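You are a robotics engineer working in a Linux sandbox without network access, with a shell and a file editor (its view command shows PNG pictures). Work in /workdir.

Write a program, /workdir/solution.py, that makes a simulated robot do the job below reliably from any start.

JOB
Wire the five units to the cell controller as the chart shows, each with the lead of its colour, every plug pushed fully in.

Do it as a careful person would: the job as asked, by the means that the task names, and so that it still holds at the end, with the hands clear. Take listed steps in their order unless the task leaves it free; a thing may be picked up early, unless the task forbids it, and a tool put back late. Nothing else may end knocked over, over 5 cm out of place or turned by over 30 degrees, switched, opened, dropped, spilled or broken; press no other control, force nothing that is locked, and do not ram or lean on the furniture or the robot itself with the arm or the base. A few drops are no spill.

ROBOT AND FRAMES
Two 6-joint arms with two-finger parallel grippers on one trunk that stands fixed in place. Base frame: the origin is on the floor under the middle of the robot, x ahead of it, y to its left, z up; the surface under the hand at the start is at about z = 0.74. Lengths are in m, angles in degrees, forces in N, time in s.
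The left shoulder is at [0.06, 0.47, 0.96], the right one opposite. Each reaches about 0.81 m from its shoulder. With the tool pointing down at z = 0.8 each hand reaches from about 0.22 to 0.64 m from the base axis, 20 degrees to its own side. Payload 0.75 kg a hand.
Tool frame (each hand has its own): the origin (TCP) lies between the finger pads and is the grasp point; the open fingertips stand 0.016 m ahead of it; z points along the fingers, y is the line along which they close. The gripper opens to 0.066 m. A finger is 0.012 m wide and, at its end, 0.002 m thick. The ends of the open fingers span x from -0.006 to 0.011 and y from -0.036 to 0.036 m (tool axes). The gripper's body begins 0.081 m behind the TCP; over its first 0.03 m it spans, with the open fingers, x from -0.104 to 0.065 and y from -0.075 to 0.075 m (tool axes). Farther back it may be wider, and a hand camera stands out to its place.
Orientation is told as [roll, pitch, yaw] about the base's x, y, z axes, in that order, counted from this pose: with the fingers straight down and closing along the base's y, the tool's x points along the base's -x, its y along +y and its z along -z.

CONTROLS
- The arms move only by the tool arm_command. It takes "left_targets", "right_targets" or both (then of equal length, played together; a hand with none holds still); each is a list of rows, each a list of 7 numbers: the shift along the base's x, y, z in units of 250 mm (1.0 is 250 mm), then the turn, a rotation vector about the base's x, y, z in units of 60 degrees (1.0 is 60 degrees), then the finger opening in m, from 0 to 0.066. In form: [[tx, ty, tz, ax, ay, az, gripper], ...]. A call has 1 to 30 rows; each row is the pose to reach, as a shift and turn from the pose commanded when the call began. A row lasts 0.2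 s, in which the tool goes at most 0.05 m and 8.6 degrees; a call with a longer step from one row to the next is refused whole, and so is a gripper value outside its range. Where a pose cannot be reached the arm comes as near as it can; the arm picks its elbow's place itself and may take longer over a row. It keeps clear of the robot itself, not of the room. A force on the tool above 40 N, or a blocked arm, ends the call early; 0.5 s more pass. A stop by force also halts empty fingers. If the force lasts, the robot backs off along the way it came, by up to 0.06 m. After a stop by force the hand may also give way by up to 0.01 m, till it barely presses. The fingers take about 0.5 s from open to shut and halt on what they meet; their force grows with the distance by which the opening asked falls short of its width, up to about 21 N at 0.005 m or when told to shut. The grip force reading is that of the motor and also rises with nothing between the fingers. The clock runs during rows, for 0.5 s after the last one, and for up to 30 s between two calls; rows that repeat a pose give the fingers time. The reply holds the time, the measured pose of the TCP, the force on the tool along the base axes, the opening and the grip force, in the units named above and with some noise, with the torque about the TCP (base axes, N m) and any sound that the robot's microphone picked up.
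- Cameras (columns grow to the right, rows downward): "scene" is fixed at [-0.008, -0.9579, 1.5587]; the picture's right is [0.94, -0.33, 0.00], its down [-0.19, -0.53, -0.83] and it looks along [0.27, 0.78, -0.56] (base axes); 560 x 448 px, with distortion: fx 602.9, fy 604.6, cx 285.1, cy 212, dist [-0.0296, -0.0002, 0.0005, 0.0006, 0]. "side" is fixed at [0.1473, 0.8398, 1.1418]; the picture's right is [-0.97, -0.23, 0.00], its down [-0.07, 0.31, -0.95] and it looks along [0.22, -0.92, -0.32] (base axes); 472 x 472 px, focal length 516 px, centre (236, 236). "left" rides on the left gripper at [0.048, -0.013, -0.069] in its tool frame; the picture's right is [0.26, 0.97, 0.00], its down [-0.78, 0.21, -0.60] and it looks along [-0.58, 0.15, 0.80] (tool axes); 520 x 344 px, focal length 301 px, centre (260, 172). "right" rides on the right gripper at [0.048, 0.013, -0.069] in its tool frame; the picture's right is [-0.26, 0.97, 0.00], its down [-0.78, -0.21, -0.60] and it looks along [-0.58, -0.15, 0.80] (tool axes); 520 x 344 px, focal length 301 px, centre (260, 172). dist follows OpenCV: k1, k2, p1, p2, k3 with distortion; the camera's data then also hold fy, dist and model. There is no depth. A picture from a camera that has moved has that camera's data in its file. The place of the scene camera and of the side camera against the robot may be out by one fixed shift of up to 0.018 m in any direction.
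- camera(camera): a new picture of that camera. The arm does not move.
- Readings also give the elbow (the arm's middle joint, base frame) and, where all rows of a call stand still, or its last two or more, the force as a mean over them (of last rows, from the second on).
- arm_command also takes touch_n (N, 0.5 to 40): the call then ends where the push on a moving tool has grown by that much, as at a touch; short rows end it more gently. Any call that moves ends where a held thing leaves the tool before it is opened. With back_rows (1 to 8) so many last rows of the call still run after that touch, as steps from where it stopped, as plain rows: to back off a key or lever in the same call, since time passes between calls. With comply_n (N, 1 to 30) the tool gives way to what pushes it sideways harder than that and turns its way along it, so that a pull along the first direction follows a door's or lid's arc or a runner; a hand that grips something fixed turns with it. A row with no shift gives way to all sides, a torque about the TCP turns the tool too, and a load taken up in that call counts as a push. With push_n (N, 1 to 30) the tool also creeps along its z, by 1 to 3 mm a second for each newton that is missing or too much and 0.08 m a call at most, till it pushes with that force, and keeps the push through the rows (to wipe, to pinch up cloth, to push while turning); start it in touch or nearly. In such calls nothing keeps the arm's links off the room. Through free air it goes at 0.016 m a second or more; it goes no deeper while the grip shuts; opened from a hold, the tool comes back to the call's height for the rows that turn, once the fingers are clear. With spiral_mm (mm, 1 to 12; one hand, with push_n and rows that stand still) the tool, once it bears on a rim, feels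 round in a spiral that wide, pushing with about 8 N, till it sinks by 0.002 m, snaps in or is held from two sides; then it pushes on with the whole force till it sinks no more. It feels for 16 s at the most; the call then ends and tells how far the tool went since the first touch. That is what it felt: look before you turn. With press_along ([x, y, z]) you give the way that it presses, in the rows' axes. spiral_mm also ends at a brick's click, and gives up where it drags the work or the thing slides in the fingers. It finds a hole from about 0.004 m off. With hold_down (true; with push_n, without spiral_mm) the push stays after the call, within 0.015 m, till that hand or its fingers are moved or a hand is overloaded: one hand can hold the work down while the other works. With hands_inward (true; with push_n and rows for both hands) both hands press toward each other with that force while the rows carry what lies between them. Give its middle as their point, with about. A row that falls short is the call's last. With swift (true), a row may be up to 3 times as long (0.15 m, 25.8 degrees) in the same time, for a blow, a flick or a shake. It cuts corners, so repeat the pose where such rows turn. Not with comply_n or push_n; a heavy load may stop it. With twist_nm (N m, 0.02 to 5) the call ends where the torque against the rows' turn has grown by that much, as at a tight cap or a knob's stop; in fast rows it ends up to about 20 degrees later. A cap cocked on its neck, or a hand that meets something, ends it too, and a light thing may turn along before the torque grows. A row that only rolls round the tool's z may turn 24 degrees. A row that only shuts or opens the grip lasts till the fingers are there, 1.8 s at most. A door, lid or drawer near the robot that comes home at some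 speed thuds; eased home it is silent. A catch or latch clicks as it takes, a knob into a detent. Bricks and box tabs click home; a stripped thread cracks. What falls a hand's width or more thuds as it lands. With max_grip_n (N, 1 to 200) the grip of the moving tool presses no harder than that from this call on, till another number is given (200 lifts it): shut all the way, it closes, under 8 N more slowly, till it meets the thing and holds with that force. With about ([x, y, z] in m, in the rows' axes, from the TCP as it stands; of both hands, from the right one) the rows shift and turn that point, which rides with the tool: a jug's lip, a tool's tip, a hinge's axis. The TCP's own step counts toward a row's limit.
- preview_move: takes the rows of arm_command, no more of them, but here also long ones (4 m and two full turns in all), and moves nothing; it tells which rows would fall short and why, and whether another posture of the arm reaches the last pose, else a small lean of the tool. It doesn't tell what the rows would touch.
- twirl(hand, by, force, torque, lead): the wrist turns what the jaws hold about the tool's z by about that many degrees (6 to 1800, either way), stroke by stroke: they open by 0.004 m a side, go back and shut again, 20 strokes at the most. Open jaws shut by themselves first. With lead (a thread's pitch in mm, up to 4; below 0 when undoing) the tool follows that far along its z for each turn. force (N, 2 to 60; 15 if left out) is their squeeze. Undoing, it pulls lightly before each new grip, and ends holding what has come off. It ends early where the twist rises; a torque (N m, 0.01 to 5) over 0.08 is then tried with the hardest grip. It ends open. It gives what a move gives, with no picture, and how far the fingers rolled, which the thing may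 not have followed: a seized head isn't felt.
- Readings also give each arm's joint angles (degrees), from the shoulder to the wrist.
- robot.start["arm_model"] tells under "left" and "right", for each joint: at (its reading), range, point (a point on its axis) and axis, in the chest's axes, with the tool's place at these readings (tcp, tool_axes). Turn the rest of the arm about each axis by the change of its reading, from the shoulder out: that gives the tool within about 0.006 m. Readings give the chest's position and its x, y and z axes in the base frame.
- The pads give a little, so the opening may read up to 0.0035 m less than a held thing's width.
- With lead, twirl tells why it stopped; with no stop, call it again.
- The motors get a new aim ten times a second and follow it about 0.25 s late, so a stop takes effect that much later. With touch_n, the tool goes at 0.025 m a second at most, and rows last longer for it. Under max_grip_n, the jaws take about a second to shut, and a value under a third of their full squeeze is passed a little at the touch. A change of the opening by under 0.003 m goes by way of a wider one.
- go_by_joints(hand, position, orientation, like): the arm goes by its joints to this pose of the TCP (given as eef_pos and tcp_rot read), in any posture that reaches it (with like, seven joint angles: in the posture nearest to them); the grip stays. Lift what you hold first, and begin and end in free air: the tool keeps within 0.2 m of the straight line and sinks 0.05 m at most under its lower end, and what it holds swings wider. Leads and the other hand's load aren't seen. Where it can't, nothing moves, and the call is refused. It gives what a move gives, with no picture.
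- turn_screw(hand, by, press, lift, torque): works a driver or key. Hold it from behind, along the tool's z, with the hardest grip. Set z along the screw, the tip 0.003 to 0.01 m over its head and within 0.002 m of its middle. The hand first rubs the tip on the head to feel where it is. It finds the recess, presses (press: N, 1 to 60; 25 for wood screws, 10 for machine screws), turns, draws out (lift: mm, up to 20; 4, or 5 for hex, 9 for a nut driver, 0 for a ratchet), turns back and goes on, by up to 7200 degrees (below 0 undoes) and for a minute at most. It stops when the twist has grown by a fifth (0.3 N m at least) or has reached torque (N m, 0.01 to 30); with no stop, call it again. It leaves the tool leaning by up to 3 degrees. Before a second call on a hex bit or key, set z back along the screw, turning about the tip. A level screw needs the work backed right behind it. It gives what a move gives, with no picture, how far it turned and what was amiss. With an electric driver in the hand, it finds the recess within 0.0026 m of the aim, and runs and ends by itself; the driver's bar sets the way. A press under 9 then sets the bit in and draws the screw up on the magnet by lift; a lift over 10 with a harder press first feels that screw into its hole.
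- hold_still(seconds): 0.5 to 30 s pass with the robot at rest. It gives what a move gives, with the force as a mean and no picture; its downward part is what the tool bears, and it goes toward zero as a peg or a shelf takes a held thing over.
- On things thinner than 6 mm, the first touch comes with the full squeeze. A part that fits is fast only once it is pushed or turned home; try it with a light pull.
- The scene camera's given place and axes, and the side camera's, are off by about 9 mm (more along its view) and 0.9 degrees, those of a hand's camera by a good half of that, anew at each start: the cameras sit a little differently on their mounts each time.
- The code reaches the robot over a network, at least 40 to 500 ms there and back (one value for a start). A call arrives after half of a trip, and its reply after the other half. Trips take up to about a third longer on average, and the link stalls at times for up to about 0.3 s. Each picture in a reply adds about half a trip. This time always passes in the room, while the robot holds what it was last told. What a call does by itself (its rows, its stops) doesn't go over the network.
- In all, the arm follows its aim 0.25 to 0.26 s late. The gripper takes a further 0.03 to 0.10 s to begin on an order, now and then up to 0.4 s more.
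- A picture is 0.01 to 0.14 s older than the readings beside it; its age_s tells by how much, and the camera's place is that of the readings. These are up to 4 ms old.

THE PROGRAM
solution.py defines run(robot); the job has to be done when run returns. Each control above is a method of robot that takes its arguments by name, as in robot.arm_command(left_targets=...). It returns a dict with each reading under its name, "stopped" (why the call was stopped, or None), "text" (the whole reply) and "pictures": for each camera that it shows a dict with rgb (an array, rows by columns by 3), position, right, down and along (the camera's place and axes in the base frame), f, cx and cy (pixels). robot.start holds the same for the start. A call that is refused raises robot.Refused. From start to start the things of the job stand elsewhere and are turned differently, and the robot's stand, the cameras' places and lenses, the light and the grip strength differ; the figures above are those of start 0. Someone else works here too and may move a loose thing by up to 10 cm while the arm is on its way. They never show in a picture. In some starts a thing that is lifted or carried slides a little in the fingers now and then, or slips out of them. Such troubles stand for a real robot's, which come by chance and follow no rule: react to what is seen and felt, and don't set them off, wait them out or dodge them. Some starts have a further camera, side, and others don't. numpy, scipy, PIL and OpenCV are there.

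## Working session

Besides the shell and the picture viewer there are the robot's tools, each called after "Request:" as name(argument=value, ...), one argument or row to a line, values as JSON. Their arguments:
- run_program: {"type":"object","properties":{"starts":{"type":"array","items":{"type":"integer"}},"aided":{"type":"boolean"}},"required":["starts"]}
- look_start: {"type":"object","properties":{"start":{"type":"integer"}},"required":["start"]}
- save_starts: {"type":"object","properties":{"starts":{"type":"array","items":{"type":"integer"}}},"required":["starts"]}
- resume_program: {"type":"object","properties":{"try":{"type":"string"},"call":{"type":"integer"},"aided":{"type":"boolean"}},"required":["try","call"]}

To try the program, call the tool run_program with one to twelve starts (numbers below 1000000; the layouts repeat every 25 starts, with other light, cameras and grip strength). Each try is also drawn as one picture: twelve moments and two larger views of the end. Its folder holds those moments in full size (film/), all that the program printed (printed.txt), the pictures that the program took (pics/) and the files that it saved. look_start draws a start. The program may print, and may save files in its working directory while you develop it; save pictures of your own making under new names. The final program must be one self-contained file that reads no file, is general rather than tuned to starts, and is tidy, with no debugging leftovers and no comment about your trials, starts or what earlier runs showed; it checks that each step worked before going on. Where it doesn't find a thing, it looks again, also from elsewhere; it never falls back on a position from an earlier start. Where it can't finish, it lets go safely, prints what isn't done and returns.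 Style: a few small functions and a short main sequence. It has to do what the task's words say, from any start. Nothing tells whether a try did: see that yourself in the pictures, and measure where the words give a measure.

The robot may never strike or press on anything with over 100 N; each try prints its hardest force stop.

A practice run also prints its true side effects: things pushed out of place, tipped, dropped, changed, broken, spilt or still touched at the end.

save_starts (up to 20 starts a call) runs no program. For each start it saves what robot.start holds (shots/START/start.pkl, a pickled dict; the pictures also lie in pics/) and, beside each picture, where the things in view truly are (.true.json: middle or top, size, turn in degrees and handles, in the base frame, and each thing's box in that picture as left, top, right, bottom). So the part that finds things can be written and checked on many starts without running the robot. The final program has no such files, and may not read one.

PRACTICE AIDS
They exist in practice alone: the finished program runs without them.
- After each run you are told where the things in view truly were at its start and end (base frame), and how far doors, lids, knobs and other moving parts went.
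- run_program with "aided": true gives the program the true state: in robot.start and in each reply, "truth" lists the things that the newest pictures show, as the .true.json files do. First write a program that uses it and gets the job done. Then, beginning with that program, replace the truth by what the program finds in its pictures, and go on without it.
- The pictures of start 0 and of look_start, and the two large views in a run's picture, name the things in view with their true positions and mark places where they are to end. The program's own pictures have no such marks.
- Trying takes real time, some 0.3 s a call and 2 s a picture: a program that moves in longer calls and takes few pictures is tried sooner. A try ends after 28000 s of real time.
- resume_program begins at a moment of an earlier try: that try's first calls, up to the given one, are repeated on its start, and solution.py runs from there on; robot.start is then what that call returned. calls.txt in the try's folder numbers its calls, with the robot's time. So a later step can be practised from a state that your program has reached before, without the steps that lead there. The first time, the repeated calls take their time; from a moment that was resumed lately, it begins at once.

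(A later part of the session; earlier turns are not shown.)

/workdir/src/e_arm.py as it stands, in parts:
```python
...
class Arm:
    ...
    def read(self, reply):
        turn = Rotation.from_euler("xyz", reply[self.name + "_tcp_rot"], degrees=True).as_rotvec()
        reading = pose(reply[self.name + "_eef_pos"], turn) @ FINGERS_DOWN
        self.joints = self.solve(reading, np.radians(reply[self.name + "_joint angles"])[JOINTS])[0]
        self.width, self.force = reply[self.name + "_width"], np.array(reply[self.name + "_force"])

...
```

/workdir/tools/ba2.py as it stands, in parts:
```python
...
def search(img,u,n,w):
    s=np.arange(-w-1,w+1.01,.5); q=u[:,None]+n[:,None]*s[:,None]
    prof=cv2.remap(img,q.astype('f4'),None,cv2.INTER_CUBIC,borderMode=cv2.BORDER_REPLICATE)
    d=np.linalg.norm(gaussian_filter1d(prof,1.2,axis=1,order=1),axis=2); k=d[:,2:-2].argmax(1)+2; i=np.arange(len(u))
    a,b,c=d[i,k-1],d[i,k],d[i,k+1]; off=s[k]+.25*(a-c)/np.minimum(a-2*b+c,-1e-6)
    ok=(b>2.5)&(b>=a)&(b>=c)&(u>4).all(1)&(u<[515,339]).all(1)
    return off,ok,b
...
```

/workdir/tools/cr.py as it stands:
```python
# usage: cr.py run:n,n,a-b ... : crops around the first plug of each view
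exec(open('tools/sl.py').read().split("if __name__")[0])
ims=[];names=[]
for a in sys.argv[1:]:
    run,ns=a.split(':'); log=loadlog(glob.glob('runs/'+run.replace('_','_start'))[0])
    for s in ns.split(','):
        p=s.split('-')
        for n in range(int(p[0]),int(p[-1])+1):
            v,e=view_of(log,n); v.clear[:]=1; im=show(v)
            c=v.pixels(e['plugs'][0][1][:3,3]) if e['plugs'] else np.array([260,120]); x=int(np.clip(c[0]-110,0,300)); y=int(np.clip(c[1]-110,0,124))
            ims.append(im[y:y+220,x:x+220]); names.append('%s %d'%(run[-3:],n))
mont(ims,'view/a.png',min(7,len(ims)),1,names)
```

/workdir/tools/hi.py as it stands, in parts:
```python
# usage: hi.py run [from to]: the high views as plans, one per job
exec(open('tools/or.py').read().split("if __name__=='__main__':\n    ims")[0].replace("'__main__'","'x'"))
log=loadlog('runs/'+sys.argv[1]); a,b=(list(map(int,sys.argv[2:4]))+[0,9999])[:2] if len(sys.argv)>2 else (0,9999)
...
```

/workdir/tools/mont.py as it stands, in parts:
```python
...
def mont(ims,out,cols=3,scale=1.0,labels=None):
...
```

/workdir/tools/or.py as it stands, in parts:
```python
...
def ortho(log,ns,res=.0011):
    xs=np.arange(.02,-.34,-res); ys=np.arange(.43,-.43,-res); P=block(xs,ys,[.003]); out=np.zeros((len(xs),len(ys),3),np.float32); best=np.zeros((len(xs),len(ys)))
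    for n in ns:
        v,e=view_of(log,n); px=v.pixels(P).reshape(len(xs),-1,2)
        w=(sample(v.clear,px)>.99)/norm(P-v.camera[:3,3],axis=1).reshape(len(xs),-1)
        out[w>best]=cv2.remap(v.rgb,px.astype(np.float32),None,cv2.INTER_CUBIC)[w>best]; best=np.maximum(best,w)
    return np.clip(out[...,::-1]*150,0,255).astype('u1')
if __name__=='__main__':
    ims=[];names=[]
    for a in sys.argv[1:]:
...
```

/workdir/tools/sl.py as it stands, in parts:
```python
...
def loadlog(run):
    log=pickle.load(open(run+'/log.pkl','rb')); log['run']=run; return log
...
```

View /workdir/runs/019_start128/film.png

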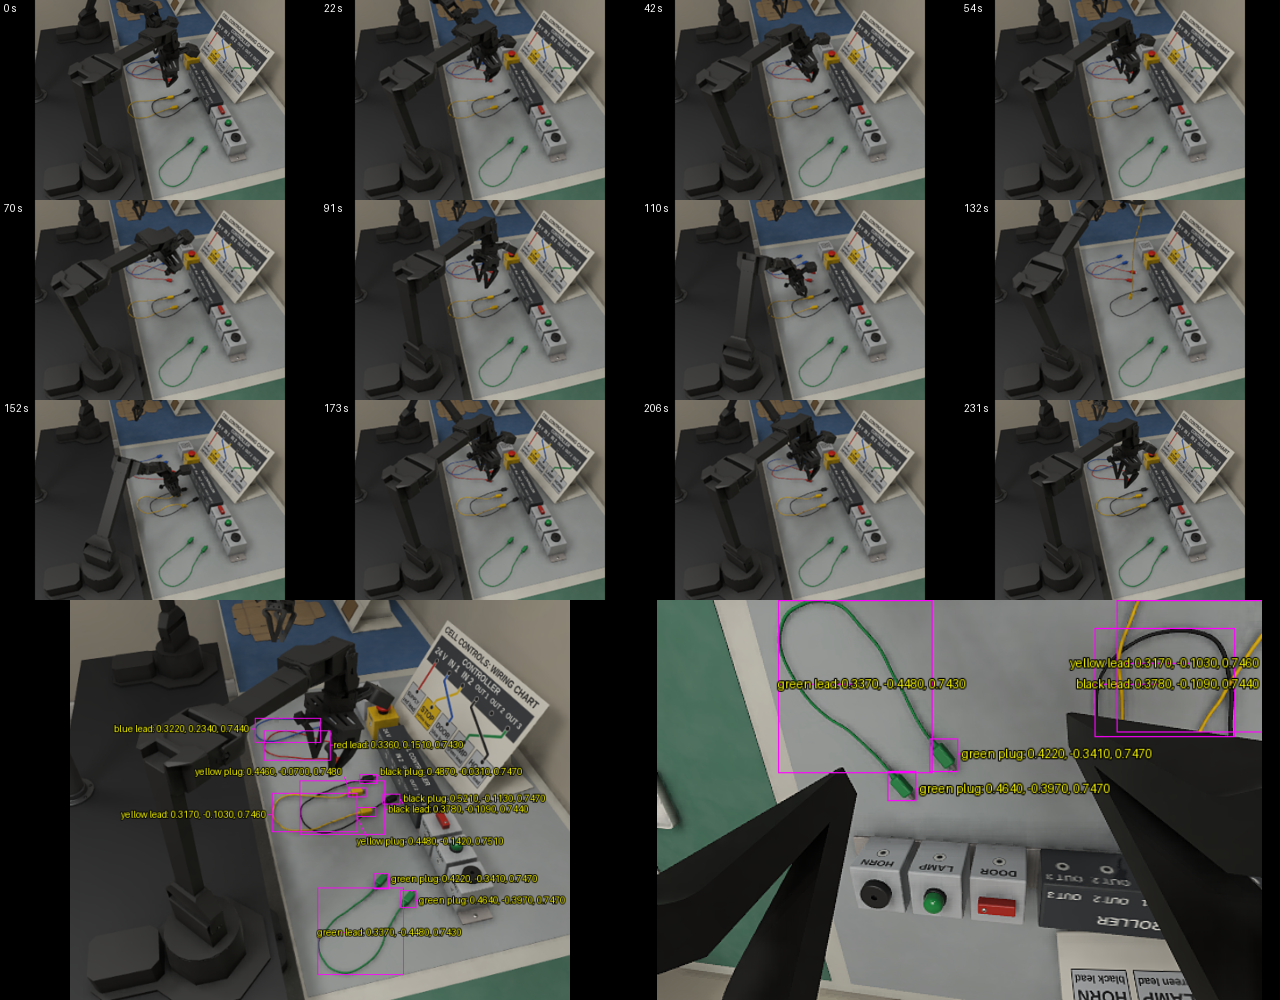

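```bash
cd /workdir && for f in runs/01[3-9]_*/log.txt; do grep -A1 "^STOP stopped" $f | grep -v "^--" | sed 's/stopped in row//; s/(the readings.*//; s/the force on the tool passed its limit//; s/; the commanded.*//' | paste - - | cut -c1-130 | sed "s|^|$(echo $f | cut -c6-17) |"; done; python tools/cr.py 019_128:20,21,22 018_128:27,28 016_103:20,21,37,38 018_149:113,114,118,119
```

```text
014_start0/l STOP  3 (left hand):  at 40 N 	     move l STOPPED 12 [-3.   0.2  0.1  0.7  0.5 -0.3] q [ 65. -12.  60.  45.] F [ 3.5 -3.2  4.3]
014_start0/l STOP  3 (right hand):  at 40 N 	     move r STOPPED 12 [-3.  -0.3 -0.6 -0.2  0.4 -0.3] q [ 78. -20.  43.  59.] F [-2.1 -1.6  3.1]
014_start0/l STOP  2 (right hand):  at 47 N 	     move r STOPPED 0 [ 1.5  0.7 -4.3  1.1 -2.3 -1.5] q [ 80. -23.  40.  64.] F [-3.1 -1.1  4.1]
014_start0/l STOP  3 (right hand):  at 40 N 	     move r STOPPED 18 [-3.9 -0.2 -0.6 -0.9 -0.2 -0.3] q [ 74. -15.  49.  53.] F [4.4 5.9 5.1]
014_start0/l STOP  3 (right hand):  at 40 N 	     move r STOPPED 12 [-3.3  0.1 -0.4 -0.6  0.6 -0.2] q [ 72. -13.  52.  53.] F [-2.7 -1.4  1.8]
014_start0/l STOP  3 (right hand):  at 40 N 	     move r STOPPED 20 [-3.7 -0.8 -1.3 -1.1  0.  -0.6] q [ 72. -11.  51.  49.] F [6.8 7.4 5.4]
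014_start20/ STOP  3 (right hand):  at 40 N 	     move r STOPPED 12 [-2.8  0.2 -0.2 -0.5  0.3 -0.3] q [ 61. -28.  30.  74.] F [-3.8 -3.8  2.8]
014_start20/ STOP  3 (left hand):  at 40 N 	     move l STOPPED 9 [-3.2  0.3 -0.4  0.1  0.6  0.4] q [ 76. -13.  50.  39.] F [-5.   2.3  2.4]
014_start20/ STOP  3 (right hand):  at 40 N 	     move r STOPPED 9 [-2.  -2.1 -1.  -0.5  0.3  0. ] q [ 57. -20.  36.  65.] F [-5.7 -4.9  3. ]
014_start20/ STOP  3 (right hand):  at 40 N 	     move r STOPPED 9 [-3.3 -0.8 -0.8 -0.6  0.5  0.1] q [ 57. -20.  36.  65.] F [-5.  -6.5  2.5]
014_start20/ STOP  2 (right hand):  at 40 N 	     move r STOPPED 15 [-4.9 -0.3 -0.9 -2.5  0.8 -0.3] q [ 56. -18.  36.  63.] F [ -9.  -10.5   1.
014_start20/ STOP  3 (right hand):  at 40 N 	     move r STOPPED 9 [-3.  -1.1 -0.4 -0.6  0.7  0.3] q [ 56. -18.  36.  63.] F [-4.8 -5.8  2.5]
014_start20/ STOP  4 (right hand):  at 40 N 	     move r STOPPED 12 [-3.9 -1.2 -0.6 -0.6  0.5  0.2] q [ 56. -18.  36.  63.] F [-0.3  0.1  3. ]
014_start20/ STOP  3 (right hand):  at 40 N 	     move r STOPPED 9 [-2.3 -1.3 -1.3 -0.5  0.1  0.3] q [ 57. -18.  36.  63.] F [-6.8 -7.2  3. ]
014_start20/ STOP  3 (right hand):  at 40 N 	     move r STOPPED 9 [-2.  -1.3 -1.1 -0.6  0.3  0.2] q [ 56. -18.  37.  63.] F [-5.8 -7.   2.7]
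014_start20/ STOP  3 (right hand):  at 40 N 	     move r STOPPED 9 [-2.1 -1.3 -0.9 -1.   0.4  0.1] q [ 55. -18.  37.  63.] F [-3.7 -2.7  3.6]
014_start20/ STOP  3 (right hand):  at 40 N 	     move r STOPPED 12 [-3.  -1.6 -0.9 -0.8 -0.   0.5] q [ 56. -19.  36.  63.] F [-5.3 -5.1  2.4]
014_start20/ STOP  3 (right hand):  at 40 N 	     move r STOPPED 9 [-2.7 -1.4 -1.1 -0.8  0.4 -0.2] q [ 56. -19.  37.  64.] F [-4.4 -4.3  3.7]
014_start20/ STOP  3 (right hand):  at 40 N 	     move r STOPPED 9 [-1.7 -1.7 -1.1 -0.9  0.3  0.4] q [ 55. -17.  37.  62.] F [-4.2 -3.4  4.1]
014_start20/ STOP  3 (right hand):  at 40 N 	     move r STOPPED 12 [-3.4 -1.7 -1.2 -0.7  0.2  0.2] q [ 56. -18.  37.  63.] F [-0.4  0.2  1.7]
014_start5/l STOP  6 (left hand): the arm was blocked	     move l STOPPED  [34.5 17.7  2.9  0.2 -0.9  3.4] q [ 52. -25.  65.  82.] F [1.6 4.6 0
014_start5/l STOP  5 (left hand):  at 40 N 	     move l STOPPED  [-10.9 -10.3 -26.1  -0.3   1.4   0.1] q [ 49. -21.  67.  83.] F [ 3.1 -9.1  1.
016_start101 STOP  3 (right hand):  at 40 N 	     move r STOPPED 12 [-3.3 -0.5 -0.2 -0.5  0.4 -0.1] q [ 58. -29.  33.  82.] F [1.8 2.9 2.9]
016_start102 STOP  3 (right hand):  at 40 N 	     move r STOPPED 12 [-2.6 -0.1  0.1 -0.1  0.4  0. ] q [ 61. -21.  30.  67.] F [-0.8  0.7  2.1]
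016_start103 STOP  3 (left hand):  at 40 N 	     move l STOPPED 6 [-2.4  0.2 -0.1  1.3  1.6 -0.5] q [ 89. -47.  32.  84.] F [ 2.8 -3.5  1.4]
016_start111 STOP  5 (left hand):  at 40 N 	     move l STOPPED 3 [-1.9  0.7  0.7  0.1  0.9  0.4] q [49.  1. 34. 54.] F [ 7.6 -8.1  3.4]
016_start111 STOP  3 (left hand):  at 40 N 	     move l STOPPED 6 [-2.2 -0.1  1.1  0.9  0.8  1.1] q [46.  1. 36. 54.] F [ 16.3 -15.1   2. ]
016_start111 STOP  3 (left hand):  at 40 N 	     move l STOPPED 9 [-0.8 -0.4 -0.3  0.   0.4 -0.1] q [49.  2. 32. 53.] F [ 11.1 -10.7   3. ]
016_start112 STOP  1 (left hand):  at 40 N 	     grip 0.0 w 17.9
016_start112 STOP  1 (left hand):  at 52 N 	     grip 0.032 w 17.1
017_start102 STOP  2 (left hand):  at 40 N 	     move l STOPPED 15 [-1.6 -0.4 -0.3  0.5  0.  -0. ] q [49.  2. 34. 53.] F [-3.5  4.8  1.6]
017_start102 STOP  2 (left hand):  at 40 N 	     move l STOPPED 9 [-0.4 -1.2  0.   0.1 -0.1  0.1] q [52.  6. 31. 50.] F [-0.5  1.7  2.5]
017_start112 STOP  1 (left hand):  at 40 N 	     grip 0.0 w 14.7
017_start112 STOP  1 (left hand):  at 40 N 	     grip 0.0 w 3.9
017_start118 STOP  1 (right hand):  at 40 N 	     grip 0.0 w 13.3
018_start127 STOP  4 (right hand):  at 40 N 	 SOUND heard snap
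018_start128 STOP  3 (right hand):  at 40 N 	     move r STOPPED 12 [-2.8 -0.1 -0.3 -0.1  0.4 -0.7] q [ 67. -31.  35.  69.] F [-0.6 -0.5  3.2]
018_start138 STOP  2 (right hand): the held thing left the tool	     grip 0.0 w 0.0
019_start128 STOP  2 (right hand):  at 239 N 	     grip 0.0 w 13.7
```

View /workdir/view/a.png

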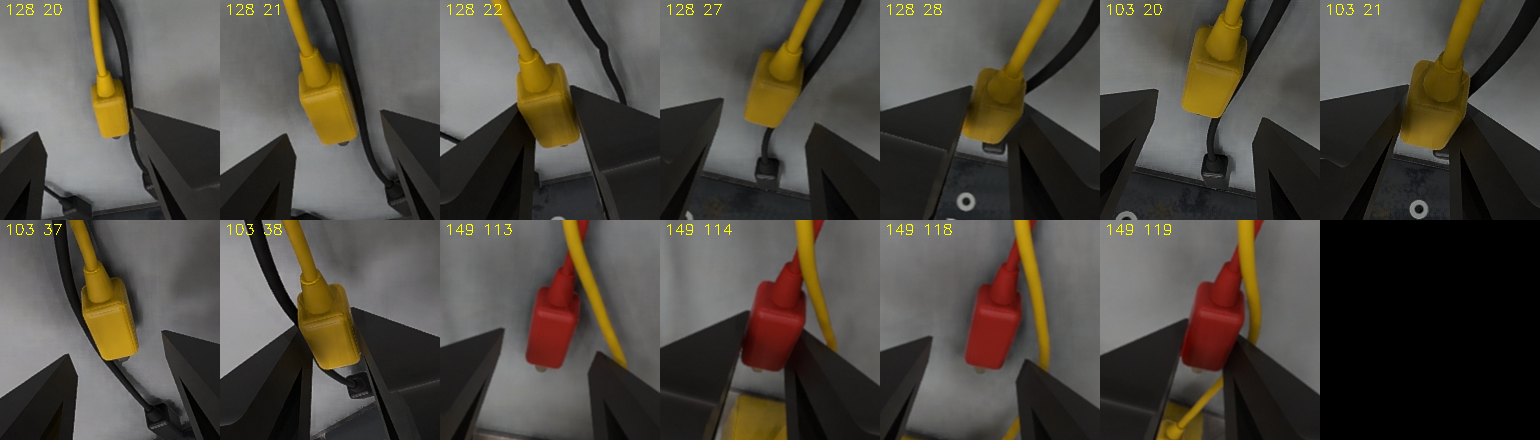

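```bash
cd /workdir && cat tools/or.py | head -30; cat > /tmp/o.py <<'EOF'
exec(open('tools/or.py').read().split("if __name__=='__main__':\n    ims")[0].replace("'__main__'","'x'"))
import re
ims=[];names=[]
for run in sorted(glob.glob('runs/019_*')):
    log=loadlog(run); V=log['views']; c=int(re.search(r'\[(\d+)\] PAIRS',open(run+'/printed.txt').read()).group(1))
    ns=[e['n'] for e in V if e['call']<=c][-5:]
    ims+=[ortho(log,ns,.0012),ortho(log,list(range(len(V)-4,len(V))),.0012)]; names+=[run[-3:],'after']
mont(ims,'view/a.png',2,1,names)
EOF
python /tmp/o.py
```

```text
# usage: or.py run:n1,n2 run:n ...
exec(open('tools/sl.py').read().split("if __name__")[0])
def ortho(log,ns,res=.0011):
    xs=np.arange(.02,-.34,-res); ys=np.arange(.43,-.43,-res); P=block(xs,ys,[.003]); out=np.zeros((len(xs),len(ys),3),np.float32); best=np.zeros((len(xs),len(ys)))
    for n in ns:
        v,e=view_of(log,n); px=v.pixels(P).reshape(len(xs),-1,2)
        w=(sample(v.clear,px)>.99)/norm(P-v.camera[:3,3],axis=1).reshape(len(xs),-1)
        out[w>best]=cv2.remap(v.rgb,px.astype(np.float32),None,cv2.INTER_CUBIC)[w>best]; best=np.maximum(best,w)
    return np.clip(out[...,::-1]*150,0,255).astype('u1')
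if __name__=='__main__':
    ims=[];names=[]
    for a in sys.argv[1:]:
        run,ns=a.split(':'); log=loadlog(glob.glob('runs/'+run+'*')[0])
        if ns=='s':
            ns=[]
            for e in log['views']:
                if any(p[3]=='lying' for p in e['plugs']): break
                if any(p[3]=='survey' for p in e['plugs']): ns.append(e['n'])
        else: ns=list(map(int,ns.split(',')))
        ims.append(ortho(log,ns)); names.append(a[4:])
    mont(ims,'view/a.png',2,1,names)
```

View /workdir/view/a.png

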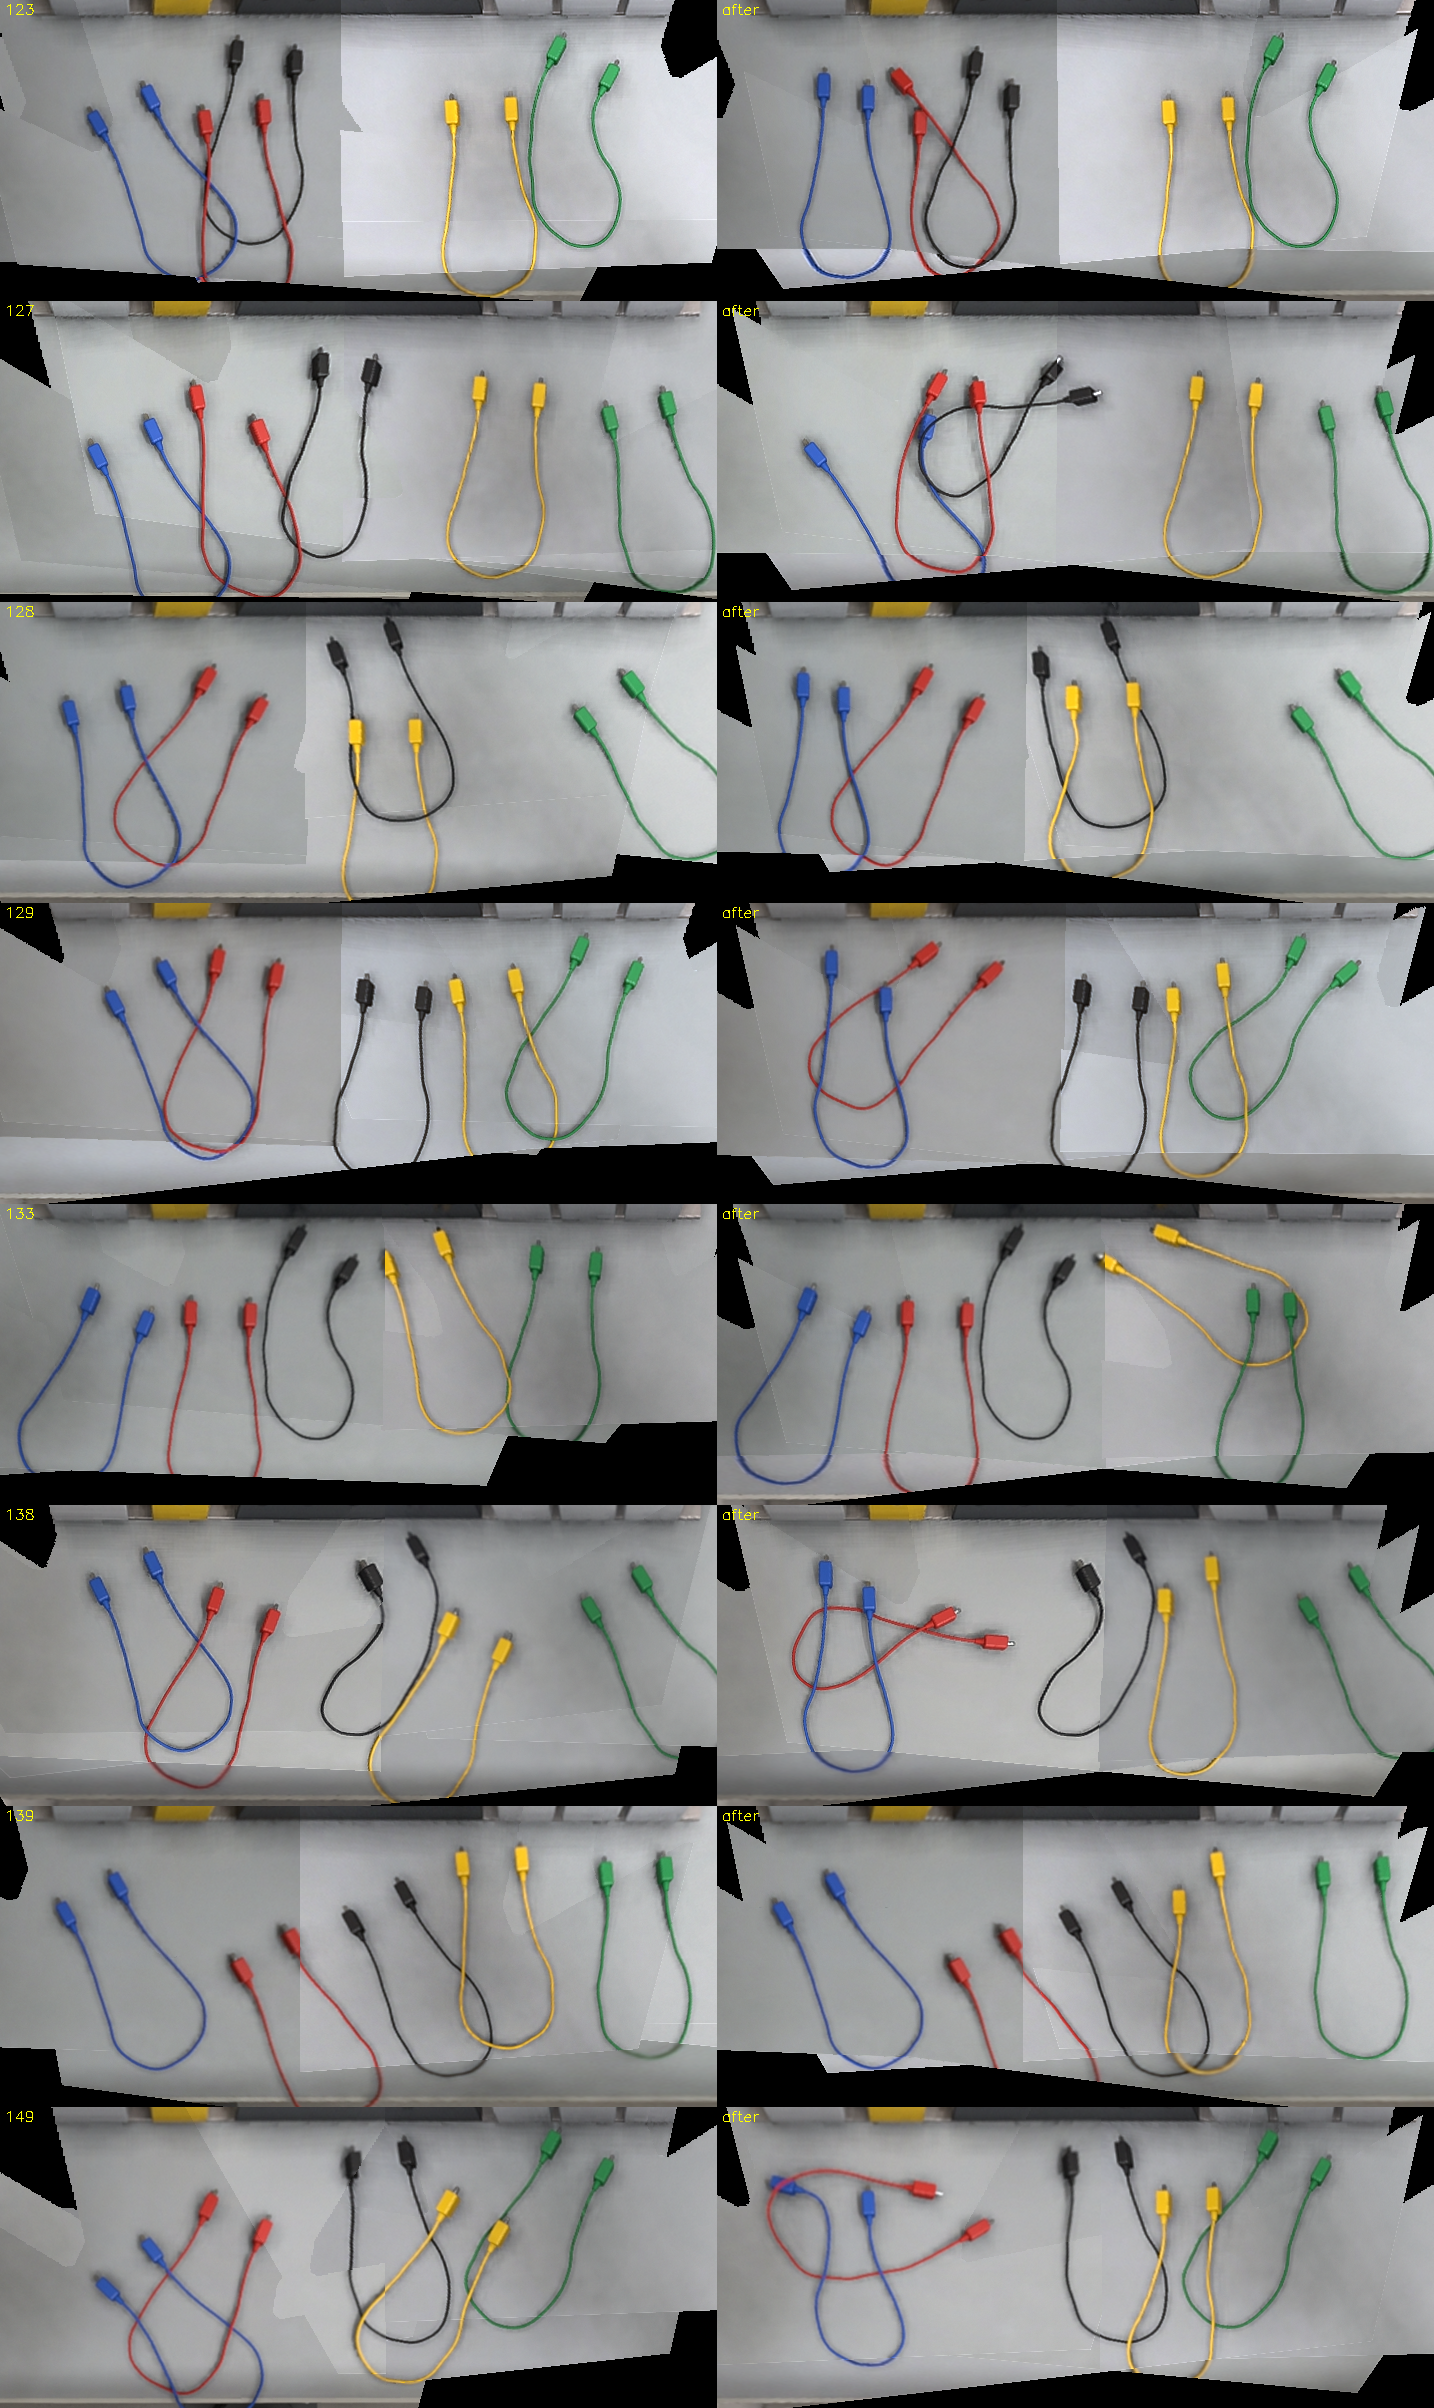

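```bash
cd /workdir && ls && ls src dev tools old && wc -l src/*.py && cat tools/build.sh && cat src/e_arm.py
```

```text
__pycache__
dev
old
pics
runs
shots
solution.py
src
start0
tools
view
dev:
collect.py
fix.py
log.py
short.py
t1.py

old:
src1
v14
v15
v16
v18

src:
a_geom.py
b_view.py
c_plug.py
d_chart.py
e_arm.py
f_plan.py
g_job.py

tools:
ba0.py
ba1.py
ba2.py
build.sh
c1.py
c2.py
cal.py
cr.py
d1.py
dp.py
ed.py
err.py
f1.py
f2.py
fing.py
fing2.py
fing3.py
h1.py
hi.py
j.py
j2.py
k1.py
k2.py
k3.py
k4.py
k5.py
k6.py
k7.py
kin.py
lay.py
lg.sh
lib.py
mont.py
or.py
ortho.py
ov.py
p1.py
p2.py
pics.py
pm.py
rect.py
s2.py
s3.py
sheet.py
sl.py
st.py
sw.py
sw2.py
t1.py
t2.py
t3.py
t4.py
top.py
tr.py
z.py
  123 src/a_geom.py
  289 src/b_view.py
  184 src/c_plug.py
   59 src/d_chart.py
  186 src/e_arm.py
  167 src/f_plan.py
  634 src/g_job.py
 1642 total
#!/bin/bash
# usage: build.sh [extra files]
cd /workdir; cat src/[a-y]_*.py "$@" > solution.py; python -m py_compile solution.py && wc -l solution.py


# ---------------------------------------------------------------- arms

JOINTS = [0, 1, 3, 4, 5, 6]
FINGERS_DOWN = pose(turn=(0, np.pi, 0))
# Half the width of the band in which a joint's friction holds it against its motor.
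FRICTION = np.array([0.12, 1.08, 0.3, 0.15, 0.2, 0.03]) * DEG
EASY_JOINTS = np.radians([45, 30, 80, 0, 60, 45])
STIFFNESS = np.array([200, 130, 400, 50, 130, 10])
# An arm's calibration: the bench's x, y, z and yaw, six joint offsets, the hand's shift and turn.
FIRST_GUESS = np.r_[0.52, 0, 0.74, 0, np.zeros(12)]
FIRST_DOUBT = np.r_[0.012, 0.012, 0.003, 3 * DEG, np.array([1, 1, 1, 2.5, 2, 2.5]) * DEG, [0.002] * 3, [0.5 * DEG] * 3]
DRIFT_PER_METRE = np.r_[np.zeros(4), [0.2 * DEG] * 6, [0.002] * 3, [0.5 * DEG] * 3]


class Arm:
    """One arm with its hand camera."""

    def __init__(self, robot, name, sounds):
        start, model = robot.start, robot.start["arm_model"][name]
        self.robot, self.name, self.sounds = robot, name, sounds
        self.side = 1 if name == "left" else -1
        chest = np.array(start["chest position"])
        self.zero = np.radians(model["at"])[JOINTS]
        self.range = np.radians(model["range"])[JOINTS]
        self.pivots = np.array(model["point"])[JOINTS] + chest
        self.axes = np.array(model["axis"])[JOINTS]
        self.axes /= norm(self.axes, axis=1)[:, None]
        self.rest = pose(model["tcp"] + chest, Rotation.from_matrix(np.transpose(model["tool_axes"])).as_rotvec())
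        self.state, self.cover = FIRST_GUESS.copy(), np.diag(FIRST_DOUBT ** 2)
        self.read(start)
        self.command, self.slack = self.chain(self.joints)[0], np.zeros(6)
        self.opening = self.width
        picture = start["pictures"][name]
        self.white = np.median(picture["rgb"][:70, 150:370].reshape(-1, 3), 0)
        self.given_mount = inv(self.command) @ camera_pose(picture)
        self.mount = fit_mount(View(picture, self.white), self.given_mount, self.width)[0]
        self.looked_from, self.held = self.tool(), None

    def chain(self, joints):
        """The tool's pose in the base frame by the arm's model, and its Jacobian."""
        frame, axes, pivots = np.eye(4), [], []
        for axis, pivot, angle in zip(self.axes, self.pivots, joints - self.zero):
            axes.append(frame[:3, :3] @ axis)
            pivots.append(apply(frame, pivot))
            turn = pose(turn=axis * angle)
            turn[:3, 3] = pivot - turn[:3, :3] @ pivot
            frame = frame @ turn
        frame = frame @ self.rest
        return frame, np.c_[np.cross(axes, frame[:3, 3] - pivots), axes].T

    def solve(self, goal, joints):
        """Joint angles near the given ones at which the model gives this pose; and the miss."""
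        weights = np.array([1, 1, 1, 0.2, 0.2, 0.2])
        for _ in range(40):
            frame, jacobian = self.chain(joints)
            miss, jacobian = gap(goal, frame) * weights, jacobian * weights[:, None]
            step = np.linalg.solve(jacobian.T @ jacobian + 1e-4 * np.eye(6), jacobian.T @ miss)
            joints = np.clip(joints + step / max(1, abs(step).max() / 0.3), *self.range.T)
            if norm(miss) < 2e-5:
                break
        return joints, norm(miss)

    def tool(self, state=None):
        """The tool's true pose in the bench frame."""
        x = self.state if state is None else state
        return inv(flat_pose(*x[:4])) @ self.chain(self.joints + x[4:10])[0] @ pose(x[10:13], x[13:])

    def joints_for(self, goal, near):
        x = self.state
        joints, miss = self.solve(flat_pose(*x[:4]) @ goal @ inv(pose(x[10:13], x[13:])), near + x[4:10])
        return joints - x[4:10], miss

    def strain(self, goal):
        """How awkward a pose is for the arm: stretched, or with a straight wrist. Infinite if out of reach."""
        joints, miss = self.joints_for(goal, EASY_JOINTS)
        elbow, roll, wrist = np.degrees(joints[2:5])
        if miss > 0.001 or elbow < 38 or wrist < 12:
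            return np.inf
        return (max(65 - elbow, 0) / 15) ** 2 + (max(30 - wrist, 0) / 10) ** 2 + (roll / 90) ** 4

    def way_round(self, start, end):
        """For a long turn of the wrist, a pose halfway that keeps it within its range; else none."""
        joints = self.joints_for(end, EASY_JOINTS)[0]
        if abs(joints - self.joints)[-1] < 120 * DEG:
            return []
        middle = inv(flat_pose(*self.state[:4])) @ self.chain((joints + self.joints) / 2)[0]
        middle[:3, 3] = (start[:3, 3] + end[:3, 3]) / 2
        return [middle]

    def in_base(self, frame):
        """Where the origin of a pose lies in the base frame."""
        return apply(flat_pose(*self.state[:4]), frame[:3, 3])

    def stretch(self, frame):
        """A quick estimate of the strain, by the distance from the shoulder."""
        return (max(norm((self.in_base(frame) - self.pivots[1])[:2]) - 0.56, 0) / 0.05) ** 2

    def read(self, reply):
        turn = Rotation.from_euler("xyz", reply[self.name + "_tcp_rot"], degrees=True).as_rotvec()
        reading = pose(reply[self.name + "_eef_pos"], turn) @ FINGERS_DOWN
        self.joints = self.solve(reading, np.radians(reply[self.name + "_joint angles"])[JOINTS])[0]
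        self.width, self.force = reply[self.name + "_width"], np.array(reply[self.name + "_force"])

    def call(self, control, **arguments):
        """Use one of the robot's controls, and note what was heard."""
        try:
            reply = control(**arguments)
        except self.robot.Refused as refusal:
            raise Trouble(refusal) from refusal
        self.sounds += str(reply.get("heard") or "").replace(",", " ").split()
        return reply

    def send(self, commands):
        """Play a list of commanded poses; False if the robot stopped early."""
        rows, last = [], self.command
        for command in commands:
            step = gap(command, last)
            parts = int(max(norm(step[:3]) / 0.048, norm(step[3:]) / (8.2 * DEG))) + 1
            rows += [shifted(last, step * (k + 1) / parts) for k in range(parts)]
            last = command
        while rows:
            batch, rows = rows[:30], rows[30:]
            steps = [gap(row, self.command) / ([0.25] * 3 + [60 * DEG] * 3) for row in batch]
            targets = [[*map(float, step), float(self.opening)] for step in steps]
            reply = self.call(self.robot.arm_command, **{self.name + "_targets": targets})
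            self.read(reply)
            self.command = batch[-1]
            if reply["stopped"]:
                self.command = self.chain(self.joints)[0]
                return False
        return True

    def move(self, *goals, pace=0.025, push=None):
        """Go through these poses on straight lines, leading each joint by its friction.

        In contact, push is the force toward the equipment that the joints are also led by.
        """
        path, last = [self.joints], self.tool()
        for goal in goals:
            step = gap(goal, last)
            parts = int(max(norm(step[:3]) / pace, norm(step[3:]) / (6 * DEG))) + 1
            for k in range(parts):
                path.append(self.joints_for(shifted(last, step * (k + 1) / parts), path[-1])[0])
            last = goal
        ways = np.clip(np.diff(path, axis=0) * parts / (0.06 * DEG), -1, 1)
        aims = path[1:] + self.slack + ways * FRICTION
        if push:
            aims += push * self.chain(path[-1])[1][0] / STIFFNESS
        done = self.send([self.chain(aim)[0] for aim in aims] + [self.chain(aims[-1])[0]])
        if done and push is None:
            lead, went = aims[-1] - self.joints, self.joints - path[0]
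            sliding = (abs(went) > 0.1 * DEG) & (abs(ways[-1]) == 1)
            slack = np.where(sliding, lead - ways[-1] * FRICTION, np.clip(self.slack, lead - FRICTION, lead + FRICTION))
            self.slack = self.slack + (slack - self.slack) * (1 if norm(went) > 8 * DEG else 0.7)
        return done

    def grip(self, opening):
        self.opening = opening
        self.send([self.command] * 2)

    def view(self):
        """A new picture, with the fingers and what they hold marked as not clear."""
        picture = self.call(self.robot.camera, camera=self.name)["pictures"][self.name]
        self.joints = self.solve(camera_pose(picture) @ inv(self.given_mount), self.joints)[0]
        view = View(picture, self.white)
        view.camera = self.tool() @ self.mount
        hide_fingers(view, self.mount, self.width)
        if self.held is not None:
            hide_plug(view, self.tool() @ self.held)
        return view

    def show_plugs(self, view):
        """The same picture with only the fingers marked as not clear."""
        view.clear[:] = 1
        hide_fingers(view, self.mount, self.width)
        return view

    def locate(self, view, sockets):
        """Update the calibration by the boxes and these free sockets in a new picture."""
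        step = gap(self.tool(), self.looked_from)
        self.cover = self.cover + np.diag(DRIFT_PER_METRE ** 2) * (0.01 + norm(step[:3]) + 0.2 * norm(step[3:]))
        self.state, self.cover = fit_equipment(
            view, lambda x: self.tool(x) @ self.mount, self.state, self.cover, sockets)
        self.looked_from = self.tool()
```

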